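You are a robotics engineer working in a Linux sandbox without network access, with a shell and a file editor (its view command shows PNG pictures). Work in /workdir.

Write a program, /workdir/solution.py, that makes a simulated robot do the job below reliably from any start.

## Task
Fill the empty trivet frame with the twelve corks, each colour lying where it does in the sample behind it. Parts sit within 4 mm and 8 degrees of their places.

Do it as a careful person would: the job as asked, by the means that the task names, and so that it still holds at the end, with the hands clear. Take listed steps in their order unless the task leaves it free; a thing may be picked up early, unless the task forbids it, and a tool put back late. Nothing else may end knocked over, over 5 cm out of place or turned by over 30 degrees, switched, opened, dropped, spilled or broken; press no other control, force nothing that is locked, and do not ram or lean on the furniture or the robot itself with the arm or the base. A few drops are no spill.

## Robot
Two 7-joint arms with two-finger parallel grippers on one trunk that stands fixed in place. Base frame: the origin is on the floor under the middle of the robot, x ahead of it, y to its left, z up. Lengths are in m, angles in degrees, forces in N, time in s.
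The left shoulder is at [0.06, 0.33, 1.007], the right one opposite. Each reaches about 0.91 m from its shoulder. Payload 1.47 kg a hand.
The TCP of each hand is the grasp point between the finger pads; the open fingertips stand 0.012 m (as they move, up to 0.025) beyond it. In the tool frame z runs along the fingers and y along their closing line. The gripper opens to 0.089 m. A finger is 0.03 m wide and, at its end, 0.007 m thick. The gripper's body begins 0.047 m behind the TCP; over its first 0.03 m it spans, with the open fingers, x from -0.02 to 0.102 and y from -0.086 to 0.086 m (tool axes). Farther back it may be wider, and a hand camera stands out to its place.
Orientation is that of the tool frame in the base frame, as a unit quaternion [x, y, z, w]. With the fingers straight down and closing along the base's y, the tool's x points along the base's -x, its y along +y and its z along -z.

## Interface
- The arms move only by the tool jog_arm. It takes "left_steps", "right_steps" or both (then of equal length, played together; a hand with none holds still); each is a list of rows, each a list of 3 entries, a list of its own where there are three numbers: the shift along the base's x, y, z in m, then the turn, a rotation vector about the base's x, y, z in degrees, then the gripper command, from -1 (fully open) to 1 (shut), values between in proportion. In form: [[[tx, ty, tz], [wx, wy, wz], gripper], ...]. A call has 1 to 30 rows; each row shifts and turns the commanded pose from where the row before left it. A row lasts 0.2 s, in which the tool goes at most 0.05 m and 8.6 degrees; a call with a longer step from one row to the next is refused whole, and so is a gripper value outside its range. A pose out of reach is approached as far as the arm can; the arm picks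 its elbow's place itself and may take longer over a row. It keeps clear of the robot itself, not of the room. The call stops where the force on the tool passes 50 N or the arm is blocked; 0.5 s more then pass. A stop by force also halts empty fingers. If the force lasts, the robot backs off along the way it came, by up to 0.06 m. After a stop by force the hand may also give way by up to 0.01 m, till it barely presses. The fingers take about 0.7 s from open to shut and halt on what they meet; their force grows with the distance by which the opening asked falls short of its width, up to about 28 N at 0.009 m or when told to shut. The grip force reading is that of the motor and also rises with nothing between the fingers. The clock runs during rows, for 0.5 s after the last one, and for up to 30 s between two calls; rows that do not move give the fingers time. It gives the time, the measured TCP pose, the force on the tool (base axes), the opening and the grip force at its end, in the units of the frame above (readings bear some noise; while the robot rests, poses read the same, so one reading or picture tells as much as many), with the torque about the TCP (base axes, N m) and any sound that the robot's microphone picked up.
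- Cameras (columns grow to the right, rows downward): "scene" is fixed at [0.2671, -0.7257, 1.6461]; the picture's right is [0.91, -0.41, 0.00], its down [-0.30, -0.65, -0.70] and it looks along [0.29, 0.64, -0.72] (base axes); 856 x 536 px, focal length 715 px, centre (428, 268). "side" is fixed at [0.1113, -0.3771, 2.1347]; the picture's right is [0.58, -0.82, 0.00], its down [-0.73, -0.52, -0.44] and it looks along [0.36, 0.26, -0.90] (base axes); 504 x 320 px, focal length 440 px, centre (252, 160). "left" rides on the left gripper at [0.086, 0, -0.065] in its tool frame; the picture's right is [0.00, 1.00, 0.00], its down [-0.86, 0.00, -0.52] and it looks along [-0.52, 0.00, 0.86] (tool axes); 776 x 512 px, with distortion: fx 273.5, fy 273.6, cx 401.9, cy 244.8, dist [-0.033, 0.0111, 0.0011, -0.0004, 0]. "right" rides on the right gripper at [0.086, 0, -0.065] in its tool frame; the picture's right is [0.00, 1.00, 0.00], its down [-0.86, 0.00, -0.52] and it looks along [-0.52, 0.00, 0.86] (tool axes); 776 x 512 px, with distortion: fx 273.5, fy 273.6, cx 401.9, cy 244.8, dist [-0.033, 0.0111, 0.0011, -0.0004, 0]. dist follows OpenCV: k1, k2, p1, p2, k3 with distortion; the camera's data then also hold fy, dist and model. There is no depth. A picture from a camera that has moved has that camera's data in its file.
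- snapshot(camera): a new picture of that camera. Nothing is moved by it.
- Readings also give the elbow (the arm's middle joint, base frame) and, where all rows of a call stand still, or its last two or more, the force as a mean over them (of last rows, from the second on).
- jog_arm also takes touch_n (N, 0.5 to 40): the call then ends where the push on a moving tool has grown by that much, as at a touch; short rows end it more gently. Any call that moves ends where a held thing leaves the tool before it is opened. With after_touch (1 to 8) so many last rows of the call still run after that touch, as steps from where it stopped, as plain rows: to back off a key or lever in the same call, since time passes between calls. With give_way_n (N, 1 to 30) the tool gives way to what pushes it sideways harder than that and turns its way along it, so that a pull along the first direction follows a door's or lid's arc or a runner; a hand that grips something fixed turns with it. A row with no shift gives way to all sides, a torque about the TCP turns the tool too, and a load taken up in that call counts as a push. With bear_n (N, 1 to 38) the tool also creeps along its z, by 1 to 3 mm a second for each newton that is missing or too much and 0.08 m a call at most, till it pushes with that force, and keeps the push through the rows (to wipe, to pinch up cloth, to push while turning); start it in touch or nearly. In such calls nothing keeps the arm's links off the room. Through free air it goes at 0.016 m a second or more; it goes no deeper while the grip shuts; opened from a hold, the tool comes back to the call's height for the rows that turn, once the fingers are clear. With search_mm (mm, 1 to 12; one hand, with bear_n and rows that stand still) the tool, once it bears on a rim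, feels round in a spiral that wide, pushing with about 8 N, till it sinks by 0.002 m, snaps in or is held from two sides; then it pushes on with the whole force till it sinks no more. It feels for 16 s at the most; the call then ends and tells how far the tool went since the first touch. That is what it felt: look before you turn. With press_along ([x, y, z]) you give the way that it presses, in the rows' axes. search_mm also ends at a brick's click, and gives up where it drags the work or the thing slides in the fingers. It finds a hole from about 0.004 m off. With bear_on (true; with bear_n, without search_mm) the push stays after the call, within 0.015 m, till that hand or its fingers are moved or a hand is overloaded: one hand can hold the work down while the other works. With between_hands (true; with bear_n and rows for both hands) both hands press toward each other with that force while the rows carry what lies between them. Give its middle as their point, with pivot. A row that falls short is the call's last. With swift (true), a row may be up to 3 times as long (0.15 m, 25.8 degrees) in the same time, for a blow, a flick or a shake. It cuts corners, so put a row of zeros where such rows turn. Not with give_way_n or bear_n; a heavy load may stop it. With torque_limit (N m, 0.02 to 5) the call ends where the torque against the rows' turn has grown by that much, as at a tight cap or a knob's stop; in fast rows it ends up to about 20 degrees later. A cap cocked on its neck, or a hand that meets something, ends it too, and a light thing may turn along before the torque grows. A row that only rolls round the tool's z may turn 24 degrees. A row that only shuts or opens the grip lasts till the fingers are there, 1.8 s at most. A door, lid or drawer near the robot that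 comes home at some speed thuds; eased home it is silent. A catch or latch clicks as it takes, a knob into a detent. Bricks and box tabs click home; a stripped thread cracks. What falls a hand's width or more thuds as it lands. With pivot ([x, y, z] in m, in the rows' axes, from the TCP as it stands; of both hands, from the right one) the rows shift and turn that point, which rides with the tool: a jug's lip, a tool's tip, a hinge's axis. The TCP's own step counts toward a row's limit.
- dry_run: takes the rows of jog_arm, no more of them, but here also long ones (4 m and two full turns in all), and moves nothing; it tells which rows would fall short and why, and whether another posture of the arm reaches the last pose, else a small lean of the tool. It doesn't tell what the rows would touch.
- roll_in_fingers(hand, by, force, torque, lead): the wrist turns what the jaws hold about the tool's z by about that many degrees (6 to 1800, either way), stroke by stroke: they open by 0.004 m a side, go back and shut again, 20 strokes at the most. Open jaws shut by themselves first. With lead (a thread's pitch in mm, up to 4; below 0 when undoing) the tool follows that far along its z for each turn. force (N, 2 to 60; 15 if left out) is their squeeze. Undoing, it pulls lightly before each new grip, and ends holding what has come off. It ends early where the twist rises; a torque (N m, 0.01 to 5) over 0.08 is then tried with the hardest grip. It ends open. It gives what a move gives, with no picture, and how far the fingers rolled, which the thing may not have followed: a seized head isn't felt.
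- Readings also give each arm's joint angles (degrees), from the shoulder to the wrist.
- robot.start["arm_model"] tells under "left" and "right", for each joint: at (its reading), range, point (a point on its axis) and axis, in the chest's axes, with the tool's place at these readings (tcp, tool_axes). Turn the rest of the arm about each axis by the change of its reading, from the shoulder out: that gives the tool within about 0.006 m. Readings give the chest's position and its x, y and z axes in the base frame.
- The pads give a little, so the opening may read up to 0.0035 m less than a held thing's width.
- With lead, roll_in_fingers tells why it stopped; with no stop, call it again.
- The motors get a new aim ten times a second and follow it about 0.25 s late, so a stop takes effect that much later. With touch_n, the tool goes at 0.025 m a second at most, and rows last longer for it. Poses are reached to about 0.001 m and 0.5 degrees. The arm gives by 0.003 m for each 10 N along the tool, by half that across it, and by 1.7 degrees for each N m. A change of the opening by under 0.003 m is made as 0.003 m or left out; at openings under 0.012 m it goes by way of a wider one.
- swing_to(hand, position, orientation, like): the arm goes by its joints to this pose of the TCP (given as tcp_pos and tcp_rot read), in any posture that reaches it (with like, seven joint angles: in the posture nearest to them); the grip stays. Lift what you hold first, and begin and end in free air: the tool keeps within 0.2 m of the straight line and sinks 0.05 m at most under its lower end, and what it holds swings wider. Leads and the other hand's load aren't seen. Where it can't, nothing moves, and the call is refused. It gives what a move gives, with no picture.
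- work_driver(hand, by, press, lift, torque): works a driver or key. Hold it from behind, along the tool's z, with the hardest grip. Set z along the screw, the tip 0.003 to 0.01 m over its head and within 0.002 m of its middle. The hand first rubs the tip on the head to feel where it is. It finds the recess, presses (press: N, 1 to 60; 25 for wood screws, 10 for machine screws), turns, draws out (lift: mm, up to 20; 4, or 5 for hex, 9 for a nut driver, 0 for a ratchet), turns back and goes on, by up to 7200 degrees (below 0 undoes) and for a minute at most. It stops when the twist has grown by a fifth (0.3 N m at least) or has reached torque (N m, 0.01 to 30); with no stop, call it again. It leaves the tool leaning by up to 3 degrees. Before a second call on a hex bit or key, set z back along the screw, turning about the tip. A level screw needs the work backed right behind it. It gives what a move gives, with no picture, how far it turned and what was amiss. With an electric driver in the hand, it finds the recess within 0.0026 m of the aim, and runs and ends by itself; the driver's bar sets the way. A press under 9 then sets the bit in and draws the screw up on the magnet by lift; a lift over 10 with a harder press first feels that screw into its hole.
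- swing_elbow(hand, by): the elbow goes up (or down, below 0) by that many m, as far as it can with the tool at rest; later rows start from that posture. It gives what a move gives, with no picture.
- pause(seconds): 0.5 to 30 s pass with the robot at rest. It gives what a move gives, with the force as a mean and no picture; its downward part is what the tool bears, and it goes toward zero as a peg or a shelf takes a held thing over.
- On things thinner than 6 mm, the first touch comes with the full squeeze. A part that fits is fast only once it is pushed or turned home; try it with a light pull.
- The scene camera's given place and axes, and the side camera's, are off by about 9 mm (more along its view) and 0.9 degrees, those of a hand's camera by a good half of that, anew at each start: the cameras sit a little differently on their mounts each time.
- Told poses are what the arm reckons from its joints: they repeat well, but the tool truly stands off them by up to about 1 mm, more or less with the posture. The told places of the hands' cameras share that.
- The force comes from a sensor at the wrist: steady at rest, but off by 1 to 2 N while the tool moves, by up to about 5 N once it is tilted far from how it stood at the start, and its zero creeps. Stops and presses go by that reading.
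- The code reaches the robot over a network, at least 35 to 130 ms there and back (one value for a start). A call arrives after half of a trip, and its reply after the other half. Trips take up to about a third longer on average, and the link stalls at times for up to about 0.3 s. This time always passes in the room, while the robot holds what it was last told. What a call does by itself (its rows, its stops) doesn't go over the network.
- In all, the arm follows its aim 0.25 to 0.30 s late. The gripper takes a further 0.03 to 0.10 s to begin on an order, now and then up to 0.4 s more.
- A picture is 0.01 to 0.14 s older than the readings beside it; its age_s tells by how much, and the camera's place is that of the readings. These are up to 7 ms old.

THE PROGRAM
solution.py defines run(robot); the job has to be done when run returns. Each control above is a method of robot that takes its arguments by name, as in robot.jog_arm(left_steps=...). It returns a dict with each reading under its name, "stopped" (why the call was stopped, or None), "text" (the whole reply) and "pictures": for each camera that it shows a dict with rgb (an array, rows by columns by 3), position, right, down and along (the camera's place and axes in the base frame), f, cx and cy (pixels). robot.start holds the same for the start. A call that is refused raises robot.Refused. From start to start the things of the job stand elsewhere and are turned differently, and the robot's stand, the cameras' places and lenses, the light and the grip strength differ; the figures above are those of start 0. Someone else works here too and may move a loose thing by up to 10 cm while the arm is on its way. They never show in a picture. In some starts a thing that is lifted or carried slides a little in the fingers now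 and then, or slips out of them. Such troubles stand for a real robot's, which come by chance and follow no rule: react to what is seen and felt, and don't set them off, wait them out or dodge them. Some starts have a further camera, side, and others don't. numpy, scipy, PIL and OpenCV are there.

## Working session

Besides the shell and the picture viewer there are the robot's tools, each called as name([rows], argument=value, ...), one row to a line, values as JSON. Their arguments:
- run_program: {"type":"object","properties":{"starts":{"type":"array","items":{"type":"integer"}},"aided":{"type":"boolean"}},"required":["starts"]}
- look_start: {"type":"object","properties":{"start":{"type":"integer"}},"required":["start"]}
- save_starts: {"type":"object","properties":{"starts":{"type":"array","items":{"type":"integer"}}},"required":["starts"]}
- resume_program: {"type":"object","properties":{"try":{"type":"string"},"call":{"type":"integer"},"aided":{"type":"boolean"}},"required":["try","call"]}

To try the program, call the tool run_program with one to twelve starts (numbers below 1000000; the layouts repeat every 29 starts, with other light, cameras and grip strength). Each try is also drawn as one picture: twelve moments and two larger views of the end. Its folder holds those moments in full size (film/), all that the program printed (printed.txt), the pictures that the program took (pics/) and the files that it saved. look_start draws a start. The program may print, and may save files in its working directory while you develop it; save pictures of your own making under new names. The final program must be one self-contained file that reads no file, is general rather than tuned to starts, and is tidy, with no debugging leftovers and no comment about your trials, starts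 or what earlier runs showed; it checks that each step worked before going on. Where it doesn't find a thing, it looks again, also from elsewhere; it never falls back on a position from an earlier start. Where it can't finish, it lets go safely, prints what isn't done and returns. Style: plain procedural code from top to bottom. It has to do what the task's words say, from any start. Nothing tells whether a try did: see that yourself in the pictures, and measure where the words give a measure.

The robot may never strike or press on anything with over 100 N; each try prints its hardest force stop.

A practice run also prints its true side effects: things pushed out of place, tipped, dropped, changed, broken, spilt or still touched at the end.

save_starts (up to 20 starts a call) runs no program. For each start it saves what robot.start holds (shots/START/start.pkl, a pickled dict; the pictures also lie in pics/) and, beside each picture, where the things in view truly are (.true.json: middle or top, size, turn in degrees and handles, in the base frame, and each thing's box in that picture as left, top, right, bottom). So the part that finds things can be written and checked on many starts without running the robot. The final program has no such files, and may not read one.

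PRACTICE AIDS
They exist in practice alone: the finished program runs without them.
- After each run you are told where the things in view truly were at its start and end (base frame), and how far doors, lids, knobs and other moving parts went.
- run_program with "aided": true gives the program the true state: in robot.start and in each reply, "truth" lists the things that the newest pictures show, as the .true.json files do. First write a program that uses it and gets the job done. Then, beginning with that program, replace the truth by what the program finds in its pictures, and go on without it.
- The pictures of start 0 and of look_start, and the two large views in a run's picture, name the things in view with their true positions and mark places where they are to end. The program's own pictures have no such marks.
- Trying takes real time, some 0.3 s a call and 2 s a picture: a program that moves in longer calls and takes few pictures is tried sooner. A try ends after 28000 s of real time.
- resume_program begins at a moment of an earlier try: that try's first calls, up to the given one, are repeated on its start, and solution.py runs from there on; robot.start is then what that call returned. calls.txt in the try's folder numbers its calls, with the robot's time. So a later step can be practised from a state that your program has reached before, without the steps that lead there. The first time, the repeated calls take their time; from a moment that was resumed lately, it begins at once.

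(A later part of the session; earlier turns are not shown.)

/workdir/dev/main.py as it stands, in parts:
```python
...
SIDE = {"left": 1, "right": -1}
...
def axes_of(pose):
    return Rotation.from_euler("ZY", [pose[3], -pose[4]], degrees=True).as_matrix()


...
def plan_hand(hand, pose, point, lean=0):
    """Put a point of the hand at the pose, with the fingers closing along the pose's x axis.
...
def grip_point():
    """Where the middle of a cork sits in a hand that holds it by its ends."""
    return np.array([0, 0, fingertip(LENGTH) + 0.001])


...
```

```bash
cd /workdir; ls; ls dev; wc -l dev/main.py; sed -n 1,420p dev/main.py
```

```text
dev
pics
runs
shots
solution.py
start0
a.png
aided.py
b.png
base.py
build.py
cal.pkl
cal7.pkl
cal7.py
data.py
geo1.py
geo2.py
ld.py
m0.png
m1.png
m2.png
main.py
mm.py
mont.py
reach.py
sh.py
show.py
stats.py
sum1.py
sum2.py
t1.py
t2.py
t3.py
t4.py
t5.py
t6.py
vis.py
z.png
799 dev/main.py
"""Fill the trivet frame with twelve corks in the colour pattern of the sample behind it.

Each hand takes corks by their flat ends, so that its fingers stay above the frame's dividers.
A pose of a thing is (x, y, z, yaw, pitch), in metres and degrees; a cork lies along its x axis.
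"""
from collections import Counter

import cv2
import numpy as np
from scipy.ndimage import map_coordinates
from scipy.optimize import linear_sum_assignment
from scipy.spatial.transform import Rotation

# The robot; places on the hand are in the tool frame.
SIDE = {"left": 1, "right": -1}
UP = np.array([0.0, 0.0, 1.0])
DOWN = np.diag([-1.0, 1.0, -1.0])
OPEN = 0.089
CAMERA_AT = np.array([0.086, 0.0, -0.065])
CAMERA_AXES = np.array([[0, 1, 0], [-0.8563, 0, -0.5165], [-0.5165, 0, 0.8563]])
CAMERA_NOSE = np.array([[0.102, -0.035, -0.047], [0.102, 0.035, -0.047]])
REST_JOINTS = [-15, -15, 0, 130, 0, 65, -105]

# The things. The frame's origin is the middle of its rim's top, with x away from the robot.
TABLE = 0.76
RADIUS, LENGTH = 0.011, 0.048
RIM_HEIGHT = 0.022
RIM_OUTER, RIM_INNER = np.array([0.0648, 0.0907]), np.array([0.0506, 0.07665])
WOOD_DEPTH, SLOT_DEPTH = 0.01065, 0.01015
SAMPLE_TILT, SAMPLE_RISE = 52.0, 0.053

# Slots as (x, y, yaw), in an order that leaves room for the fingers at the corks' ends.
SLOTS = [(0.039, 0.0, 90), (0.013, 0.0, 90),
         (0.026, 0.039, 0), (0.026, 0.065, 0), (-0.013, 0.052, 90), (-0.039, 0.052, 90),
         (0.026, -0.039, 0), (0.026, -0.065, 0), (-0.013, -0.052, 90), (-0.039, -0.052, 90),
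         (-0.026, -0.013, 0), (-0.026, 0.013, 0)]

# Mixes of red, green and blue in which each kind of thing outshines its background.
CONTRAST = {"pale": [1, 0, -1], "dark": [-0.2, -0.2, -0.2], "wine": [1, -1, 0],
            "wood": [1, 0, -1], "finger": [-0.15, -0.15, -0.15]}

readings = {}
gaps = {}
mounts = {}
world = {}
import pickle, time  #DBG
LOG, LOGF, TRUTH = [], open("log.txt", "w"), {}  #DBG
np.set_printoptions(precision=4, suppress=True, linewidth=250)  #DBG
def note(*a): print("%6.1f" % readings.get("time", 0), *a, file=LOGF, flush=True)  #DBG
def true(name, near): return min(([*t["centre"], t["yaw"] + 90, t.get("tilt")] for t in TRUTH.get("t") or [] if t["name"].endswith(name)), key=lambda t: np.linalg.norm(t[:3] - near[:3]), default=None)  #DBG


class Setback(Exception):
    """A step did not go as planned."""


# ---------------------------------------------------------------- geometry

def turn(axis, degrees):
    return Rotation.from_euler(axis, degrees, degrees=True).as_matrix()


def axes_of(pose):
    return Rotation.from_euler("ZY", [pose[3], -pose[4]], degrees=True).as_matrix()


def slot_pose(frame, slot):
    """Pose of a cork that is seated in this slot of the frame or of the sample."""
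    x, y, yaw = SLOTS[slot]
    pitch = frame[4] if yaw == 0 else 0
    return np.r_[frame[:3] + axes_of(frame) @ [x, y, 0], frame[3] + yaw, pitch]


def rectangle(half, count):
    """Points along the outline of a level rectangle around the origin."""
    corners = np.array([[1, 1, 0], [-1, 1, 0], [-1, -1, 0], [1, -1, 0]]) * [*half, 0]
    return np.linspace(corners, np.roll(corners, 1, 0), count, endpoint=False).reshape(-1, 3)


def over_frame(points, margin=0.0):
    local = (points - world["frame"][:3]) @ axes_of(world["frame"])
    return (abs(local[..., :2]) < RIM_OUTER + margin).all(-1)


def fingertip(gap):
    """How far the fingertips stand beyond the TCP at this opening."""
    return np.interp(gap, [0, 0.022, 0.048, 0.06, OPEN], [0.0238, 0.0248, 0.0225, 0.0207, 0.012])


def headroom(position, tool, openings, corks):
    """How far the fingertips at these openings stay above the table, the frame and these corks."""
    tips = [(x, s * (gap / 2 + y), fingertip(gap) - 0.002 * (abs(x) > 0.013))
            for x in (-0.015, -0.012, -0.006, 0, 0.006, 0.012, 0.015)
            for y in (0.001, 0.004, 0.007) for s in (-1, 1) for gap in openings]
    tips = position + np.array(tips) @ tool.T
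    ground = world["frame"][2] - RIM_HEIGHT * ~over_frame(tips, 0.001)
    for cork in corks:
        along, across, _ = ((tips - cork[:3]) @ turn("z", cork[3])).T
        top = cork[2] + along * np.tan(np.radians(cork[4])) + np.sqrt(np.maximum(RADIUS**2 - across**2, 0))
        ground = np.where((abs(along) < LENGTH / 2) & (abs(across) < RADIUS), np.maximum(ground, top), ground)
    return (tips[:, 2] - ground).min()


def within_reach(hand, position, tool):
    """Whether the wrist stays within the arm's length of the shoulder."""
    wrist = position - 0.247 * tool[:, 2] - [0.06, 0.33 * SIDE[hand], 1.007]
    along = wrist @ tool[:, 2]
    return np.hypot(along, np.linalg.norm(wrist - along * tool[:, 2]) - 0.076) < 0.64


def clears_sample(position, tool):
    if "sample" not in world:
        return True
    nose = (position + CAMERA_NOSE @ tool.T - world["sample"][:3]) @ axes_of(world["sample"])
    return ((abs(nose[:, 1]) > 0.13) | (nose[:, 2] > 0.035)).all()


def plan_hand(hand, pose, point, lean=0):
    """Put a point of the hand at the pose, with the fingers closing along the pose's x axis.

    The hand leans about that axis (raising its camera) and, less gladly, tilts it, as far as
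    reach and the sample ask. Gives the TCP's position, the tool's axes and a cost, or None.
    """
    side = SIDE[hand]
    if side * pose[1] < -0.28:
        return None
    heading = side * ((side * (pose[3] + 90) - 45) % 180 + 45)
    pitch = -pose[4] * np.sign(np.sin(np.radians(heading - pose[3])))
    level = turn("z", heading) @ DOWN
    for cost, more, tilt in sorted((more + 4 * abs(tilt), more, tilt)
                                   for more in range(0, 38 - lean, 2) for tilt in range(-20, 21)):
        tool = level @ Rotation.from_euler("XY", [tilt + pitch, lean + more], degrees=True).as_matrix()
        position = pose[:3] - tool @ point
        if (within_reach(hand, position, tool) and within_reach(hand, position + 0.035 * UP, tool)
                and clears_sample(position, tool)):
            return position, tool, cost
    return None


# ---------------------------------------------------------------- pictures

def make_view(picture):
    """A smoothed, colour-balanced picture with its camera and a mask of its usable pixels."""
    rgb = cv2.GaussianBlur(picture["rgb"].astype(np.float32), (0, 0), 0.7)
    red, _, blue = rgb[::4, ::4].reshape(-1, 3).T
    grey = (blue > 50) & (abs(red - blue) < 0.25 * red)
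    cast = np.sqrt(np.median(red[grey] / blue[grey])) if grey.any() else 1.0
    rgb *= np.float32([1 / cast, 1, cast])
    axes = np.array([picture[k] for k in ("right", "down", "along")])
    return dict(picture, rgb=rgb, eye=np.array(picture["position"]), axes=axes,
                free=np.pad(np.ones(np.subtract(rgb.shape[:2], 8), np.float32), 4))


def mounted(view, mount):
    """A hand's view with its camera shifted and turned on the hand by the six numbers of mount."""
    axes = CAMERA_AXES @ view["tool"].T
    return dict(view, eye=view["tcp"] + view["tool"] @ CAMERA_AT + mount[:3] @ axes,
                axes=Rotation.from_rotvec(mount[3:]).as_matrix() @ axes)


def project(view, points):
    x, y, depth = np.moveaxis((points - view["eye"]) @ view["axes"].T, -1, 0)
    x, y = x / np.maximum(depth, 1e-3), y / np.maximum(depth, 1e-3)
    k1, k2, p1, p2, k3 = view.get("dist", [0] * 5)
    r = x * x + y * y
    gain = 1 + r * (k1 + r * (k2 + r * k3))
    u = (x * gain + 2 * p1 * x * y + p2 * (r + 2 * x * x)) * view["f"] + view["cx"]
    v = (y * gain + 2 * p2 * x * y + p1 * (r + 2 * y * y)) * view.get("fy", view["f"]) + view["cy"]
    return np.stack([u, v], -1)


def lookup(image, pixels, order=1):
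    return map_coordinates(image, [pixels[..., 1], pixels[..., 0]], order=order)


def mask_hand(view, holding):
    """Mark the pixels that the hand and a held cork hide."""
    half, tip = view["gap"] / 2, fingertip(view["gap"])
    solids = [[(x, s * (half + y), z) for x in (-0.018, 0.018)
               for y, z in ((-0.002, tip), (0.01, tip), (-0.002, -0.045), (0.026, -0.02), (0.04, -0.045))]
              for s in (-1, 1)]
    solids.append([(x, y, -0.036) for x in (-0.02, 0.01) for y in (-0.07, 0.07)])
    if holding:
        solids.append([(x, y, tip + z) for x in (-0.011, 0.011) for y in (-half, half) for z in (-0.008, 0.012)])
    for solid in solids:
        corners = project(view, view["tcp"] + np.array(solid) @ view["tool"].T)
        cv2.fillConvexPoly(view["free"], cv2.convexHull(corners.astype(np.int32)), 0)


def tints(rgb):
    """Warmth and redness of colours, nearly the same in light and shade."""
    total = rgb.sum(-1) + 30
    return (rgb[..., 0] - rgb[..., 2]) / total, (rgb[..., 0] - rgb[..., 1]) / total


def median_colour(view, points):
    """The median colour at these points, or None where most of them are hidden."""
    pixels = project(view, points)
    free = lookup(view["free"], pixels) > 0.99
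    if free.mean() < 0.4:
        return None
    return np.median([lookup(view["rgb"][..., k], pixels[free]) for k in range(3)], axis=1)


def cork_colour(view, pose, backdrop):
    """Name of the colour at a cork's pose, its brightness judged against that at the backdrop points."""
    axis, _, top = axes_of(pose).T
    facing = top + (view["eye"] - pose[:3]) / np.linalg.norm(view["eye"] - pose[:3])
    aside = np.cross(axis, facing) / np.linalg.norm(np.cross(axis, facing))
    along, around = np.meshgrid(np.linspace(-0.016, 0.016, 9), np.linspace(-0.5, 0.5, 5))
    out = np.cos(around)[..., None] * np.cross(aside, axis) + np.sin(around)[..., None] * aside
    colour = median_colour(view, pose[:3] + along[..., None] * axis + RADIUS * out)
    reference = median_colour(view, backdrop)
    if colour is None or reference is None:
        return "hidden"
    warmth, redness = tints(colour)
    STAT.append((round(float(warmth), 3), round(float(redness), 3), round(float(colour.sum() / reference.sum()), 2)))  #DBG
    if warmth < 0.04:
        return "none"
    if redness > 0.14:
        return "wine"
    return "pale" if colour.sum() > 0.72 * reference.sum() else "dark"
STAT = []  #DBG


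def slot_colours(view, frame):
    rim = frame[:3] + rectangle(RIM_OUTER - 0.005, 12) @ axes_of(frame).T
    return [cork_colour(view, slot_pose(frame, slot), rim) for slot in range(len(SLOTS))]


# ---------------------------------------------------------------- fitting outlines

def straight(start, end, outward, count):
    """An edge as rows of (point, direction along it, direction out of the thing)."""
    points = np.linspace(start, end, count)
    return np.stack(np.broadcast_arrays(points, np.subtract(end, start), outward), 1)


def placed(edges, position, axes):
    edges = np.array(edges) @ axes.T
    edges[..., 0, :] += position
    return edges


def rim_edges(view, pose):
    """Outer, then inner borders of the frame's wood in the view; of each, the long ones first."""
    axes = axes_of(pose)
    eye = (view["eye"] - pose[:3]) @ axes
    edges = []
    for half, depth, facing in ((RIM_OUTER, WOOD_DEPTH, 1), (RIM_INNER, SLOT_DEPTH, -1)):
        for k, s in ((0, 1), (0, -1), (1, 1), (1, -1)):
            middle, along = np.eye(3)[k] * s * half[k], np.eye(3)[1 - k] * (half[1 - k] - 0.004)
            outward = np.eye(3)[k] * s * facing
            if (eye - middle) @ outward > 0:
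                middle, outward = middle - depth * UP, -UP
            edges.append(straight(middle - along, middle + along, outward, 36))
    return placed(edges, pose[:3], axes)


def finger_edges(view):
    """The borders of both fingertips that the hand's own camera sees."""
    half = view["gap"] / 2 + 0.0002
    tip = np.interp(view["gap"], [LENGTH, 0.064, OPEN], [0.0211, 0.0182, 0.0102])
    lines = [[(-0.01, half, tip + 0.0003), (0.01, half, tip + 0.0003), (0, -1, 0)],
             [(-0.0148, half, tip - 0.028), (-0.0148, half, tip - 0.007), (0, -1, 0)],
             [(0.016, half + 0.0068, tip - 0.012), (0.016, half + 0.0068, tip - 0.003), (0, 1, 0)],
             [(0.015, half + 0.0027, tip), (0.015, half + 0.0047, tip), (0, 0, 1)]]
    edges = [straight(*(np.array(line) * [1, s, 1]), 10) for s in (-1, 1) for line in lines]
    return placed(edges, view["tcp"], view["tool"])


def cork_edges(view, pose):
    """A side, an end, the other side and the other end of a cork's outline in the view."""
    axis = axes_of(pose)[:, 0]
    eye = view["eye"] - pose[:3]
    near = eye - (eye @ axis) * axis
    graze = np.arccos(RADIUS / np.linalg.norm(near))
    near /= np.linalg.norm(near)
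    aside = np.cross(axis, near)
    spread = np.linspace(-0.75, 0.75, 14)[:, None]
    edges = []
    for s in (-1, 1):
        out = near * np.cos(graze) + s * aside * np.sin(graze)
        edges.append(straight(RADIUS * out - 0.021 * axis, RADIUS * out + 0.021 * axis, out, 14))
        arc = np.pi + spread * (np.pi - graze) if s * eye @ axis > LENGTH / 2 else spread * graze
        out = near * np.cos(arc) + aside * np.sin(arc)
        edges.append(np.stack([s * axis * LENGTH / 2 + RADIUS * out, np.cross(axis, out), s * axis + out], 1))
    return placed(edges, pose[:3], np.eye(3))


def find_edges(view, kind, edges, reach):
    """Where the picture changes most steeply across each model edge: pixels, normals, and if clearly."""
    image = view["rgb"] @ np.float32(CONTRAST[kind])
    pixels = project(view, edges[..., 0, :])
    along, out = (project(view, edges[..., 0, :] + 1e-4 * edges[..., k, :]) - pixels for k in (1, 2))
    along /= np.linalg.norm(along, axis=-1, keepdims=True) + 1e-12
    normal = along[..., ::-1] * [-1, 1]
    normal *= np.sign((normal * out).sum(-1, keepdims=True))
    steps = np.arange(-reach - 1.5, reach + 1.6, 0.5)
    line = pixels[..., None, :] + steps[:, None] * normal[..., None, :]
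    profile = sum(lookup(image, line + k * along[..., None, :]) for k in (-1.5, 0, 1.5)) / 3
    fall = profile[..., :-4] - profile[..., 4:]
    best = fall[..., 1:-1].argmax(-1)[..., None] + 1
    before, peak, after = (np.take_along_axis(fall, best + k, -1) for k in (-1, 0, 1))
    fraction = np.clip(0.5 * (before - after) / np.minimum(before - 2 * peak + after, -1e-6), -1, 1)
    pixels = pixels + normal * (steps[best + 2] + 0.5 * fraction)
    return pixels, normal, (peak[..., 0] > 6) & ((kind == "finger") | (lookup(view["free"], pixels) > 0.99))


def fit_edges(outlines, guess, spread, reaches):
    """Adjust parameters, each known to within its spread, until model edges lie on picture edges.

    outlines(parameters) lists (view, kind of thing, model edges). Gives the parameters and, for
    each outline, the share of each edge that the picture bears out.
    """
    def misses(x):
        return [((project(view, edges[..., 0, :]) - pixels) * normal).sum(-1)
                for (view, _, edges), (pixels, normal, _) in zip(outlines(x), found)]

    def flat(rows):
        return np.concatenate([row.ravel() for row in rows])

    spread = np.array(spread)
    offset = np.zeros(len(spread))
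    for reach in reaches:
        x = guess + offset * spread
        found = [find_edges(*outline, reach) for outline in outlines(x)]
        clear, miss = flat(f[2] for f in found), flat(misses(x))
        slope = np.array([flat(misses(x + 1e-3 * s)) - miss for s in np.diag(spread)]).T / 1e-3
        step = np.zeros(len(spread))
        for width in np.geomspace(reach, reach / 5, 6):
            trusted = slope.T * clear / (1 + ((miss + slope @ step) / width) ** 2)
            step = -np.linalg.solve(trusted @ slope + np.eye(len(step)), trusted @ miss + offset)
        offset += step
    x = guess + offset * spread
    return x, [(f[2] & (abs(miss) < 1.2)).mean(1) for f, miss in zip(found, misses(x))]


def rim_is_borne_out(shares):
    """Whether both long sides of the frame and at least one short side were seen in their places."""
    return min(shares[0], shares[1], max(shares[2], shares[3])) > 0.3


# ---------------------------------------------------------------- finding things

def scan(view, score, points, guess, reach, step, turns):
    """Score the pixels of a template's points at level shifts and turns of the guess."""
    steps = np.arange(-reach, reach + step / 2, step)
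    poses = guess + np.stack(np.meshgrid(turns, steps, steps, indexing="ij"), -1) @ np.eye(5)[[3, 0, 1]]
    scores = [score(project(view, level[:, :, None, :3] + points @ axes_of(level[0, 0]).T)) for level in poses]
    return poses.reshape(-1, 5), np.ravel(scores)


def best_pose(view, score, points, guess, reach):
    for reach, step, turns in ((reach, 0.006, np.arange(-40, 41, 5)), (0.008, 0.001, np.arange(-5, 6))):
        poses, scores = scan(view, score, points, guess, reach, step, turns)
        guess = poses[scores.argmax()]
    return guess, scores.max()


def search_frame(view, guess, reach):
    """Rough pose of the frame, a ring of wood with none around it, or None."""
    warmth, redness = tints(view["rgb"])
    wood = ((warmth > 0.07) & (redness < 0.15)) * view["free"]
    points = np.concatenate([rectangle(RIM_OUTER + grown, 6) for grown in (-0.01, -0.004, 0.005, 0.012)])
    weights = np.repeat([1, -1], len(points) // 2) * 2 / len(points)
    pose, score = best_pose(view, lambda pixels: lookup(wood, pixels, 0) @ weights, points, guess, reach)
    note("search_frame", pose, round(score, 2))  #DBG
    return pose if score > 0.5 else None


def measure_frame(view):
    """Bring the frame's pose up to date from a hand's view; says whether that view bears it out."""
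    guess = world["frame"]
    for _ in range(2):
        pose, (shares,) = fit_edges(lambda x: [(view, "wood", rim_edges(view, x))],
                                    guess, [0.01, 0.01, 0.0003, 3, 0], (10, 6, 3, 3))
        note("frame", pose, np.round(shares, 2), "true", true("trivet frame", pose))  #DBG
        if rim_is_borne_out(shares):
            world["frame"] = np.r_[pose[:2], world["frame"][2], pose[3:]]
            return True
        guess = search_frame(view, world["frame"], 0.14)
        if guess is None:
            break
    return False


def search_sample(view):
    """Pose of the sample: where each slot is of one colour, and unlike the others. None if unclear."""
    warmth, redness = tints(view["rgb"])
    features = np.log(view["rgb"].sum(-1) + 30), 5 * redness
    corky = (warmth > 0.04) * view["free"]
    patch = np.array([(x, y, 0.009) for x in (-0.018, 0, 0.018) for y in (-0.006, 0.006)])
    points = np.concatenate([patch @ turn("z", yaw).T + [x, y, 0] for x, y, yaw in SLOTS])

    def score(pixels):
        total = 2 * (lookup(corky, pixels, 0).mean(-1) - 1)
        for feature in features:
            values = lookup(feature, pixels, 0).reshape(*pixels.shape[:2], len(SLOTS), -1)
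            means = values.mean(-1, keepdims=True)
            total += abs(means - means.mean(-2, keepdims=True)).mean((-2, -1)) - abs(values - means).mean((-2, -1))
        return total

    guess = world["frame"] * [1, 1, 1, 0, 0] + [0.15, 0, SAMPLE_RISE, 0, SAMPLE_TILT]
    pose, quality = best_pose(view, score, points, guess, 0.18)
    note("sample", pose, round(quality, 2), "true", true("sample trivet", pose))  #DBG
    return pose if quality > 0.25 else None


def find_corks(view, around, reach):
    """The corks that lie on a tray or on the table within reach of a point, as (colour, pose)."""
    corky = (tints(view["rgb"])[0] > 0.045) * view["free"]
    inside, outside = np.r_[rectangle([0.02, 0.008], 4), rectangle([0.01, 0.002], 2)], rectangle([0.032, 0.019], 6)
    weights = np.repeat([1, -1], len(inside)) / len(inside)
    level = world["frame"][2] - RIM_HEIGHT + RADIUS + 0.003
    poses, scores = scan(view, lambda pixels: lookup(corky, pixels, 0) @ weights, np.r_[inside, outside],
                         np.r_[around[:2], level, 0, 0], reach, 0.004, np.arange(-90, 90, 15))
    scores[over_frame(poses[:, :3])] = 0
    corks = []
    while scores.max() > 0.45:
```

```bash
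cd /workdir; sed -n 420,900p dev/main.py; cat dev/build.py
```

```text
    while scores.max() > 0.45:
        guess = poses[scores.argmax()]
        sc = scores.max()  #DBG
        scores[np.linalg.norm(poses[:, :2] - guess[:2], axis=1) < 0.019] = 0
        colour = cork_colour(view, guess, guess[:3] + 1.2 * outside @ axes_of(guess).T)
        if colour not in CONTRAST:
            continue
        pose, (shares,) = fit_edges(lambda x: [(view, colour, cork_edges(view, x))],
                                    guess, [0.01, 0.01, 0.004, 10, 0], (10, 6, 3, 3))
        note("  cork?", colour, STAT[-1], pose, round(sc, 2), np.round(shares, 2), "true", true("cork", pose))  #DBG
        is_new = all(np.linalg.norm(pose[:2] - other[:2]) > 0.018 for _, other in corks)
        if is_new and min(shares[1], shares[3]) > 0.4 and shares.mean() > 0.55 and abs(pose[2] - level) < 0.012:
            corks.append((colour, pose))
    return corks


# ---------------------------------------------------------------- moving

def hand_pose(hand):
    return np.array(readings[f"{hand}_tcp_pos"]), Rotation.from_quat(readings[f"{hand}_tcp_rot"]).as_matrix()


def holds(hand, width):
    return gaps[hand] == 0 and abs(readings[f"{hand}_finger_gap"] - width) < 0.0035


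def jog(robot, hand, way, step, gap=None, **limits):
    """Go through these (position, axes) in straight lines; gives the reason of a stop, or None."""
    gaps[hand] = gaps[hand] if gap is None else gap
    grip = 1 - 2 * gaps[hand] / OPEN
    rows = []
    for (start, before), (end, after) in zip([hand_pose(hand)] + way, way):
        twist = Rotation.from_matrix(after @ before.T).as_rotvec(degrees=True)
        count = int(max(np.linalg.norm(end - start) / step, np.linalg.norm(twist) / 8)) + 1
        rows += [[((end - start) / count).tolist(), (twist / count).tolist(), grip]] * count
    for first in range(0, len(rows), 30):
        readings.update(robot.jog_arm(**{f"{hand}_steps": rows[first:first + 30]}, **limits))
        if readings["stopped"]:
            break
    note("   jog", hand, np.round(end, 3), "err", np.round((hand_pose(hand)[0] - end) * 1e3, 1), "gap", readings[hand + "_finger_gap"], "F", readings[hand + "_contact_force"], "J", np.round(readings[hand + "_joint angles"]).astype(int), (readings["stopped"] or "").replace("the force on the tool changed by as much as was asked", "TOUCH")[:150], readings.get("sound") or "")  #DBG
    return readings["stopped"]


def move(robot, hand, way, step=0.035, gap=None):
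    """A move through free air, which has to arrive."""
    stopped = jog(robot, hand, way, step, gap)
    if stopped or np.linalg.norm(hand_pose(hand)[0] - way[-1][0]) > 0.006:
        raise Setback(f"the {hand} hand did not get where it was going ({stopped or 'fell short'})")


def feel(robot, hand, position, tool, step=0.002):
    """Go slowly to a pose, stopping at a light touch; gives the distance that was left."""
    jog(robot, hand, [(position, tool)], step, touch_n=2.5)
    return np.linalg.norm(hand_pose(hand)[0] - position)


def set_gap(robot, hand, gap):
    gaps[hand] = gap
    readings.update(robot.jog_arm(**{f"{hand}_steps": [[[0, 0, 0], [0, 0, 0], 1 - 2 * gap / OPEN]]}))
    note("   gap", gap, readings[hand + "_finger_gap"], readings[hand + "_gripper_force"], readings["stopped"] or "")  #DBG


def rest(robot, hand):
    """Take a hand away from the work and give its arm a posture with room in every joint."""
    position, tool = hand_pose(hand)
    if position[2] < TABLE + 0.18:
        jog(robot, hand, [(np.r_[position[:2], TABLE + 0.11], tool),
                          (np.r_[position[0] - 0.08, position[1], TABLE + 0.2], tool)], 0.035)
    position, tool = np.array([0.4, 0.48 * SIDE[hand], TABLE + 0.24]), turn("z", 90 * SIDE[hand]) @ DOWN
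    try:
        readings.update(robot.swing_to(hand=hand, position=position.tolist(), like=REST_JOINTS,
                                       orientation=Rotation.from_matrix(tool).as_quat().tolist()))
    except robot.Refused:
        note("SWING REFUSED")  #DBG
        jog(robot, hand, [(position, tool)], 0.035)
    note("rest", hand, readings[hand + "_joint angles"], readings["stopped"])  #DBG
    if world.get("busy") == hand:
        del world["busy"]


def travel(robot, hand, position, tool, gap=None):
    """Go to a pose above the things on the table, with the other hand out of the way."""
    if world.get("busy", hand) != hand:
        rest(robot, world["busy"])
    world["busy"] = hand
    here, axes = hand_pose(hand)
    height = TABLE + 0.085
    way = [(np.r_[here[:2], height], axes)] if here[2] < height - 0.005 else []
    way += [(np.r_[position[:2], height], tool)] if position[2] < height - 0.005 else []
    move(robot, hand, way + [(position, tool)] * 2, gap=gap)


def look(robot, hand):
    tcp, tool = hand_pose(hand)
    reply = robot.snapshot(camera=hand)
    TRUTH["t"] = reply.get("truth")  #DBG
    LOG.append(dict(name=str(len(LOG)), hand=hand, read={k: v for k, v in readings.items() if k not in ("pictures", "truth", "arm_model")}, truth=reply.get("truth"), mount=mounts[hand], world=pickle.loads(pickle.dumps(world)), holding=holds(hand, LENGTH)))  #DBG
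    pickle.dump(LOG, open("log.pkl", "wb")); note("look", len(LOG) - 1)  #DBG
    view = dict(make_view(reply["pictures"][hand]), tcp=tcp, tool=tool, gap=readings[f"{hand}_finger_gap"])
    view = mounted(view, mounts[hand])
    mask_hand(view, holds(hand, LENGTH))
    return view


def look_from(robot, hand, eye, yaw, lean=28, gap=OPEN):
    """A view with the hand's camera at this place and the fingers closing along this yaw."""
    plan = plan_hand(hand, np.r_[eye, yaw, 0], CAMERA_AT, lean)
    if plan is None:
        raise Setback(f"the {hand} camera cannot get to {np.round(eye, 2)}")
    travel(robot, hand, *plan[:2], gap)
    return look(robot, hand)


def nearer_hand(point):
    return "left" if point[1] > 0 else "right"


# ---------------------------------------------------------------- surveying

def locate_frame(robot):
    """Find the frame roughly: with the fixed camera, or else with the hands'."""
    guess = np.array([0.63, 0, TABLE + RIM_HEIGHT, 0, 0])
    frame = search_frame(make_view(robot.snapshot(camera="scene")["pictures"]["scene"]), guess, 0.25)
    for y in (0.0, 0.15, -0.15):
        if frame is None:
            view = look_from(robot, nearer_hand([0, y]), [0.55, y, TABLE + 0.34], 0)
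            frame = search_frame(view, guess + [0, y, 0, 0, 0], 0.25)
    if frame is None:
        raise Setback("the frame was not found")
    world["frame"] = frame


def calibrate(robot, hand):
    """Work out how the hand's camera sits from views of the frame and of the fingertips."""
    views = [look_from(robot, hand, world["frame"][:3] + [-0.02, 0, 0.24], 0)]
    frame = search_frame(views[0], world["frame"], 0.14)
    if frame is None:
        raise Setback("the frame is not where it was")
    views.append(look_from(robot, hand, frame[:3] + [-0.02, 0, 0.16], 0, lean=6, gap=LENGTH))
    views.append(look_from(robot, hand, frame[:3] + [-0.02, 0, 0.18], 90, lean=12, gap=LENGTH))

    def outlines(x, count, fingers):
        seen = [mounted(view, x[:6]) for view in views[:count]]
        return ([(view, "wood", rim_edges(view, x[6:])) for view in seen]
                + [(view, "finger", finger_edges(view)) for view in seen if fingers])

    spread = [0.004, 0.004, 0.007, 0.01, 0.01, 0.01, 0.02, 0.02, 0.002, 5, 0]
    x = np.r_[mounts[hand], frame]
    for count in (1, 2, 3):
        x, _ = fit_edges(lambda x: outlines(x, count, False), x, spread, (20, 14, 8, 4))
    x, shares = fit_edges(lambda x: outlines(x, 3, True), x, spread, (10, 6, 4, 3, 3))
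    note("calibrated", hand, x[:3] * 1e3, np.degrees(x[3:6]), x[6:], [np.round(s[:4], 2) for s in shares[:3]], np.mean(shares[3:], 1), "true", true("trivet frame", x[6:]))  #DBG
    if not all(map(rim_is_borne_out, shares[:3])) or np.mean(shares[3:]) < 0.4:
        raise Setback(f"the {hand} camera's views of the frame do not agree")
    mounts[hand], world["frame"] = x[:6], x[6:]


def read_sample(robot):
    """Read the sample's colours; two views have to agree."""
    patterns = []
    for shift in ((0.08, 0, 0.27), (0.04, 0, 0.25), (0.07, 0.08, 0.3), (0.07, -0.08, 0.3), (0, 0, 0.3)):
        centre = np.r_[world["frame"][0], world.get("sample", world["frame"])[1], world["frame"][2]]
        view = look_from(robot, world["busy"], centre + shift, 90)
        pose = search_sample(view)
        if pose is None:
            continue
        world["sample"] = pose
        pattern = slot_colours(view, pose)
        note("pattern", pattern, STAT[-12:])  #DBG
        if pattern in patterns and set(pattern) <= set(CONTRAST):
            world["pattern"] = pattern
            return
        patterns.append(pattern)
    raise Setback("the sample could not be read")


def missing_colours():
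    """Colours of the empty slots for which no loose cork is known."""
    wanted = Counter(colour for slot, colour in enumerate(world["pattern"]) if slot not in world["filled"])
    return wanted - Counter(colour for colour, _ in world["loose"])


def survey(robot):
    """Look for loose corks on both sides of the frame, then farther round it until all are found."""
    world["loose"] = []
    side = SIDE[world.get("busy", "left")]
    for x, y in ((-0.05, 0.23), (-0.05, -0.23), (-0.1, 0), (0.03, 0.2), (0.03, -0.2), (-0.1, 0.38), (-0.1, -0.38)):
        if not missing_colours():
            break
        eye = world["frame"][:3] + [x, side * y, 0.24]
        hand = nearer_hand([0, side * y or eye[1]])
        for colour, pose in find_corks(look_from(robot, hand, eye, 0), eye, 0.2):
            if all(np.linalg.norm(pose[:2] - other[:2]) > 0.018 for _, other in world["loose"]):
                world["loose"].append((colour, pose))
    note("survey", len(world["loose"]), "missing", dict(missing_colours()))  #DBG


def inspect(robot):
    """Check from above what lies in the slots, and forget the filled ones that two views doubt."""
    hand = world.get("busy") or nearer_hand(world["frame"])
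    doubted = set(world["filled"])
    for yaw in (0, 90):
        view = look_from(robot, hand, world["frame"][:3] + [-0.01, 0, 0.24], yaw)
        if not measure_frame(view):
            raise Setback("the frame is not where it was")
        colours = slot_colours(view, world["frame"])
        note("inspect", colours, STAT[-12:])  #DBG
        doubted = {slot for slot in doubted if colours[slot] != world["pattern"][slot]}
        if not doubted:
            break
    world["filled"] -= doubted


# ---------------------------------------------------------------- handling corks

def seated_corks():
    return [slot_pose(world["frame"], slot) for slot in world["filled"]]


def grip_point():
    """Where the middle of a cork sits in a hand that holds it by its ends."""
    return np.array([0, 0, fingertip(LENGTH) + 0.001])


def next_job():
    """Share the loose corks out among the empty slots; gives the first slot's (hand, cork, slot)."""
    empty = [slot for slot in range(len(SLOTS)) if slot not in world["filled"]]

    def effort(hand, pose):
        plan = plan_hand(hand, pose, grip_point())
        return plan[2] - 30 * SIDE[hand] * (pose[1] - world["frame"][1]) if plan else 1e4

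    costs = np.array([np.add.outer([effort(hand, slot_pose(world["frame"], slot)) for slot in empty],
                                   [effort(hand, pose) for _, pose in world["loose"]]) for hand in SIDE])
    for k, (colour, _) in enumerate(world["loose"]):
        costs[:, [world["pattern"][slot] != colour for slot in empty], k] = 1e5
    for row, k in zip(*linear_sum_assignment(costs.min(0))):
        if costs[:, row, k].min() < 1e3:
            return list(SIDE)[costs[:, row, k].argmin()], k, empty[row]
    raise Setback("no cork for the empty slots is in sight and in reach")


def pick(robot, hand, index):
    """Take a loose cork by its ends after a close look; gives its middle in the tool frame."""
    colour, cork = world["loose"].pop(index)
    opening = LENGTH + 0.018
    position, tool, _ = plan_hand(hand, cork, grip_point())
    travel(robot, hand, position + 0.035 * UP, tool, opening)
    seen = [pose for name, pose in find_corks(look(robot, hand), cork, 0.012) if name == colour]
    plan = plan_hand(hand, seen[0], grip_point()) if seen else None
    if plan is None:
        raise Setback(f"a {colour} cork is not where it was")
    cork, (position, tool, _) = seen[0], plan
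    move(robot, hand, [(position + 0.028 * UP, tool)], 0.01)
    if feel(robot, hand, position, tool, 0.005) > 0.004:
        raise Setback(f"the fingers met something on their way to a {colour} cork")
    position, tool = hand_pose(hand)
    world["source"] = position, tool
    set_gap(robot, hand, 0)
    if not holds(hand, LENGTH):
        raise Setback(f"the fingers missed a {colour} cork")
    move(robot, hand, [(position + 0.045 * UP, tool)], 0.015)
    return (cork[:3] - position) @ tool * [1, 0, 1]


def plan_at_slot(hand, slot, point):
    plan = plan_hand(hand, slot_pose(world["frame"], slot), point)
    if plan is None:
        raise Setback("a slot is out of reach")
    return plan[:2]


def place(robot, hand, slot, held):
    """Measure the frame from beside it, lower the held cork into its slot and let go."""
    _, tool = plan_at_slot(hand, slot, held)
    beside = [-0.08, SLOTS[slot][1], 0.06] if SLOTS[slot][2] else [SLOTS[slot][0], 0.105 * SIDE[hand], 0.06]
    travel(robot, hand, world["frame"][:3] + axes_of(world["frame"]) @ beside - tool @ held, tool)
    if not measure_frame(look(robot, hand)):
        raise Setback("the frame is not where it was")
    position, tool = plan_at_slot(hand, slot, held)
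    # The way in runs square to the cork's axis, so that a tilted cork slides past the slot's ends.
    out = UP - tool[2, 1] * tool[:, 1]
    out /= out[2]
    travel(robot, hand, position + 0.04 * out, tool)
    move(robot, hand, [(position + 0.017 * out, tool)], 0.005)
    if not holds(hand, LENGTH):
        raise Setback("a cork slipped out of the fingers")
    release = LENGTH + 0.006
    short = max(0, 0.001 - headroom(position, tool, (LENGTH, release), seated_corks()))
    jog(robot, hand, [(position + 0.0155 * out, tool), (position + short * out, tool)], 0.0015, touch_n=2.5)
    note("LOWERED", slot, "to", round((hand_pose(hand)[0] - position)[2] * 1e3, 1), "planned", round(short * 1e3, 1), "lean/tilt", np.round(np.degrees(np.arcsin(tool[2, :2]))), "held", held * 1e3, "axial", round((hand_pose(hand)[0] - position) @ tool[:, 1] * 1e3, 1))  #DBG
    set_gap(robot, hand, release)
    move(robot, hand, [(position + 0.03 * out, tool)], 0.01)


def seat(robot, hand, slot):
    """Feel the height of the cork in a slot; if an end rests on an edge, nudge it in."""
    cork = slot_pose(world["frame"], slot)
    _, tool = plan_at_slot(hand, slot, grip_point())
    axis = axes_of(cork)[:, 0]
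    # The lowest place of the shut fingertips does the work.
    toe = np.array([-0.012 * np.clip(tool[2, 0] / 0.2, -1, 1), -0.007 * np.clip(tool[2, 1] / 0.1, -1, 1), fingertip(0)])
    top = cork[:3] + RADIUS * UP - tool @ toe
    for _ in range(3):
        move(robot, hand, [(top + 0.02 * UP, tool)] * 3, 0.01, gap=0)
        feel(robot, hand, top - 0.005 * UP, tool)
        height = hand_pose(hand)[0][2] - top[2]
        note("PROBE", slot, round(height * 1e3, 1))  #DBG
        move(robot, hand, [(top + 0.02 * UP, tool)], 0.01)
        if height < -0.0035:
            raise Setback("a cork is not in its slot")
        if height < 0.0025:
            return
        for end in (axis, -axis):
            face = top + 0.003 * UP + (0.007 + (tool @ (toe * [0, 1, 0])) @ end) * end
            move(robot, hand, [(face + 0.031 * end + 0.017 * UP, tool)], 0.01)
            if feel(robot, hand, face + 0.031 * end, tool, 0.003) < 0.004:
                feel(robot, hand, face + 0.0195 * end, tool)
            move(robot, hand, [(hand_pose(hand)[0] + 0.002 * end, tool), (face + 0.025 * end + 0.017 * UP, tool)], 0.01)
    raise Setback("a cork does not go into its slot")


def let_go(robot, hand):
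    """Lay a cork that the hand still holds back where it came from, and take the hand away."""
    if gaps[hand] == 0 and readings[f"{hand}_finger_gap"] > 0.015:
        position, tool = world["source"]
        here, axes = hand_pose(hand)
        height = TABLE + 0.1
        jog(robot, hand, [(np.r_[here[:2], height], axes), (np.r_[position[:2], height], tool)], 0.025)
        feel(robot, hand, position - 0.005 * UP, tool, 0.005)
        set_gap(robot, hand, min(OPEN, readings[f"{hand}_finger_gap"] + 0.012))
    rest(robot, hand)


# ---------------------------------------------------------------- the job

def work(robot):
    """Do what is left of the job, from a fresh look at everything."""
    if "calibrated" not in world or "pattern" not in world or world.pop("lost", False):
        locate_frame(robot)
    for hand in SIDE:
        if hand not in world.setdefault("calibrated", set()):
            calibrate(robot, hand)
            world["calibrated"].add(hand)
    if "pattern" not in world:
        read_sample(robot)
    else:
        inspect(robot)
    survey(robot)
    while len(world["filled"]) < len(SLOTS):
        hand, cork, slot = next_job()
        note("JOB", hand, slot, world["loose"][cork])  #DBG
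        held = pick(robot, hand, cork)
        place(robot, hand, slot, held)
        seat(robot, hand, slot)
        world["filled"].add(slot)
    inspect(robot)
    if len(world["filled"]) < len(SLOTS):
        raise Setback("not every slot shows the right colour")


def run(robot):
    readings.update(robot.start)
    world.update(filled=set(), loose=[])
    for hand in SIDE:
        gaps[hand], mounts[hand] = OPEN, np.zeros(6)
        rest(robot, hand)
    for _ in range(4):
        try:
            work(robot)
            trouble = None
        except (Setback, robot.Refused) as setback:
            trouble = str(setback)
            note("SETBACK", trouble)  #DBG
        if "busy" in world:
            let_go(robot, world["busy"])
        if trouble is None:
            print("All twelve corks are seated as in the sample.")
            return
    print(f"Not done: {len(SLOTS) - len(world['filled'])} slots are not filled, because {trouble}.")
import sys
s=open('/workdir/dev/main.py').read()
if 'final' in sys.argv: s=''.join(l for l in s.splitlines(True) if '#DBG' not in l)
open('/workdir/solution.py','w').write(s); compile(s,'s','exec'); print(len(s.splitlines()),'lines')
```

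```bash
cd /workdir; sed -i 's/pitch = -pose\[4\] \* np.sign/pitch = pose[4] * np.sign/' dev/main.py; python dev/build.py; mkdir -p /tmp/w && cd /tmp/w && python - <<'E'
import sys; sys.path.insert(0,'/workdir')
import solution as S, numpy as np
for hand in S.SIDE:
  for yaw in (0,30,90,170,-100):
    pose=np.array([0.5,0.1*S.SIDE[hand],0.78,yaw,15.])
    p=S.plan_hand(hand,pose,S.grip_point())
    print(hand,yaw,p[1][:,1]@S.axes_of(pose)[:,0],p[2])
E
cat /workdir/dev/sh.py; cat /workdir/dev/ld.py
```

```text
799 lines
left 0 -0.9999999999999999 0
left 30 -1.0 0
left 90 -0.9999999999999998 0
left 170 0.9999999999999996 0
left -100 1.0 0
right 0 0.9999999999999999 0
right 30 1.0 0
right 90 -0.9999999999999998 0
right 170 -0.9999999999999999 0
right -100 1.0 0
import sys,cv2,numpy as np,pickle,glob
# sh.py out cols scale run:name ...   (pictures by log name or by their order)
out,cols,sc=sys.argv[1],int(sys.argv[2]),float(sys.argv[3]); ims=[];C={}
for f in sys.argv[4:]:
    r,n=f.split(':')
    if r not in C: C[r]={l['name']:i for i,l in enumerate(pickle.load(open(f'runs/{r}/log.pkl','rb')))}
    P=sorted((p for p in glob.glob(f'runs/{r}/pics/*.png') if '/000_' not in p),key=lambda p:int(p.split('/')[-1].split('_')[0]))
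    im=cv2.resize(cv2.imread(P[int(n) if n.isdigit() else C[r][n]]),(int(776*sc),int(512*sc)),interpolation=cv2.INTER_AREA if sc<1 else cv2.INTER_CUBIC)
    cv2.putText(im,f,(5,20),0,0.6,(0,255,255),2); ims.append(im)
while len(ims)%cols: ims.append(np.zeros_like(ims[0]))
cv2.imwrite(out,np.vstack([np.hstack(ims[i:i+cols]) for i in range(0,len(ims),cols)]))
import sys,pickle,glob,json; sys.path.insert(0,'/workdir/dev')
import numpy as np,cv2
import vis
from vis import *
np.set_printoptions(precision=2,suppress=True,linewidth=220)
def tr(l,name): return [t for t in l['truth'] or [] if t['name'].endswith(name)]
def load(run):
    L=pickle.load(open(f'/workdir/runs/{run}/log.pkl','rb'))
    P=sorted((p for p in glob.glob(f'/workdir/runs/{run}/pics/*.png') if '/000_' not in p),key=lambda p:int(p.split('/')[-1].split('_')[0]))
    for l,p in zip(L,P):
        l['file']=p; l.setdefault('hand',l['name'].split('_')[0]); l.pop('pic',None)
    return L
def view(l,mount=np.zeros(6),holding=False):
    pic=json.load(open(l['file'][:-3]+'json')); pic['rgb']=cv2.imread(l['file'])[...,::-1]; h=l['hand']; r=l['read']
    v=mounted(dict(make_view(pic),tcp=np.array(r[h+'_tcp_pos']),tool=Rotation.from_quat(r[h+'_tcp_rot']).as_matrix(),gap=r[h+'_finger_gap']),mount); mask_hand(v,holding); return v
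def fpose(L):
    t=[t for l in L for t in tr(l,'trivet frame')][0]; return np.r_[np.add(t['centre'],[0,0,.011]),t['yaw']+90,0]
def draw(v,edges=(),mask=None,sc=1):
    im=np.clip(v['rgb'],0,255)[...,::-1].astype('uint8').copy()
    if mask is not None: im[...,1]=np.where(mask>0,im[...,1],np.minimum(255,im[...,1].astype(int)+50))
    im=cv2.resize(im,None,fx=sc,fy=sc,interpolation=cv2.INTER_CUBIC)
    for e in edges:
        for u in project(v,e[...,0,:]).reshape(-1,2):
            if abs(u).max()<3000: cv2.circle(im,tuple(np.round((u+.5)*sc-.5).astype(int)),1,(255,255,0),-1)
    return im
def mont(ims,cols,out='/workdir/dev/a.png'):
    ims=list(ims)
    while len(ims)%cols: ims.append(np.zeros_like(ims[0]))
    cv2.imwrite(out,np.vstack([np.hstack(ims[i:i+cols]) for i in range(0,len(ims),cols)]))
```

run_program(starts=[0], aided=true)

```text
start 0: the program ran to its end; ended at 85 s after 46 calls; force stops 0; side effects: none; picture: runs/008_start0/film.png
truly, at the start (base frame, m): trivet frame middle [0.697, -0.055, 0.771], turned -88.0 degrees; wine-stained cork middle [0.607, -0.307, 0.776], turned -91.0 degrees; pale cork middle [0.609, 0.252, 0.776], turned -94.0 degrees; dark cork middle [0.691, -0.309, 0.776], turned -91.0 degrees; dark cork middle [0.601, 0.128, 0.776], turned -94.0 degrees; pale cork middle [0.685, 0.123, 0.776], turned -94.0 degrees; wine-stained cork middle [0.692, 0.247, 0.776], turned -94.0 degrees; pale cork middle [0.606, -0.369, 0.776], turned -91.0 degrees; dark cork middle [0.609, -0.245, 0.776], turned -91.0 degrees; wine-stained cork middle [0.605, 0.19, 0.776], turned -94.0 degrees; wine-stained cork middle [0.689, -0.371, 0.776], turned -91.0 degrees; dark cork middle [0.689, 0.185, 0.776], turned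 -94.0 degrees; pale cork middle [0.692, -0.247, 0.776], turned -91.0 degrees; cork tray middle [0.647, 0.188, 0.766], turned -94.0 degrees
truly, at the end (base frame, m): trivet frame middle [0.697, -0.055, 0.771], turned -88.0 degrees; wine-stained cork middle [0.607, -0.307, 0.776], turned -91.0 degrees; pale cork middle [0.609, 0.252, 0.776], turned -94.0 degrees; dark cork middle [0.691, -0.309, 0.776], turned -91.0 degrees; dark cork middle [0.601, 0.128, 0.776], turned -94.0 degrees; pale cork middle [0.685, 0.123, 0.776], turned -94.0 degrees; wine-stained cork middle [0.692, 0.247, 0.776], turned -94.0 degrees; pale cork middle [0.606, -0.369, 0.776], turned -91.0 degrees; dark cork middle [0.609, -0.245, 0.776], turned -91.0 degrees; wine-stained cork middle [0.605, 0.19, 0.776], turned -94.0 degrees; wine-stained cork middle [0.689, -0.371, 0.776], turned -91.0 degrees; dark cork middle [0.689, 0.185, 0.776], turned -94.0 degrees; pale cork middle [0.692, -0.247, 0.776], turned -91.0 degrees; cork tray middle [0.649, -0.308, 0.766], turned -91.0 degrees
truly, parts that move: middle table drawer slides from 0 (shut) to 330 (open) mm: 0 at the start, 0 to 0 on the way, 0 at the end
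Not done: 12 slots are not filled, because the right camera's views of the frame do not agree.
```

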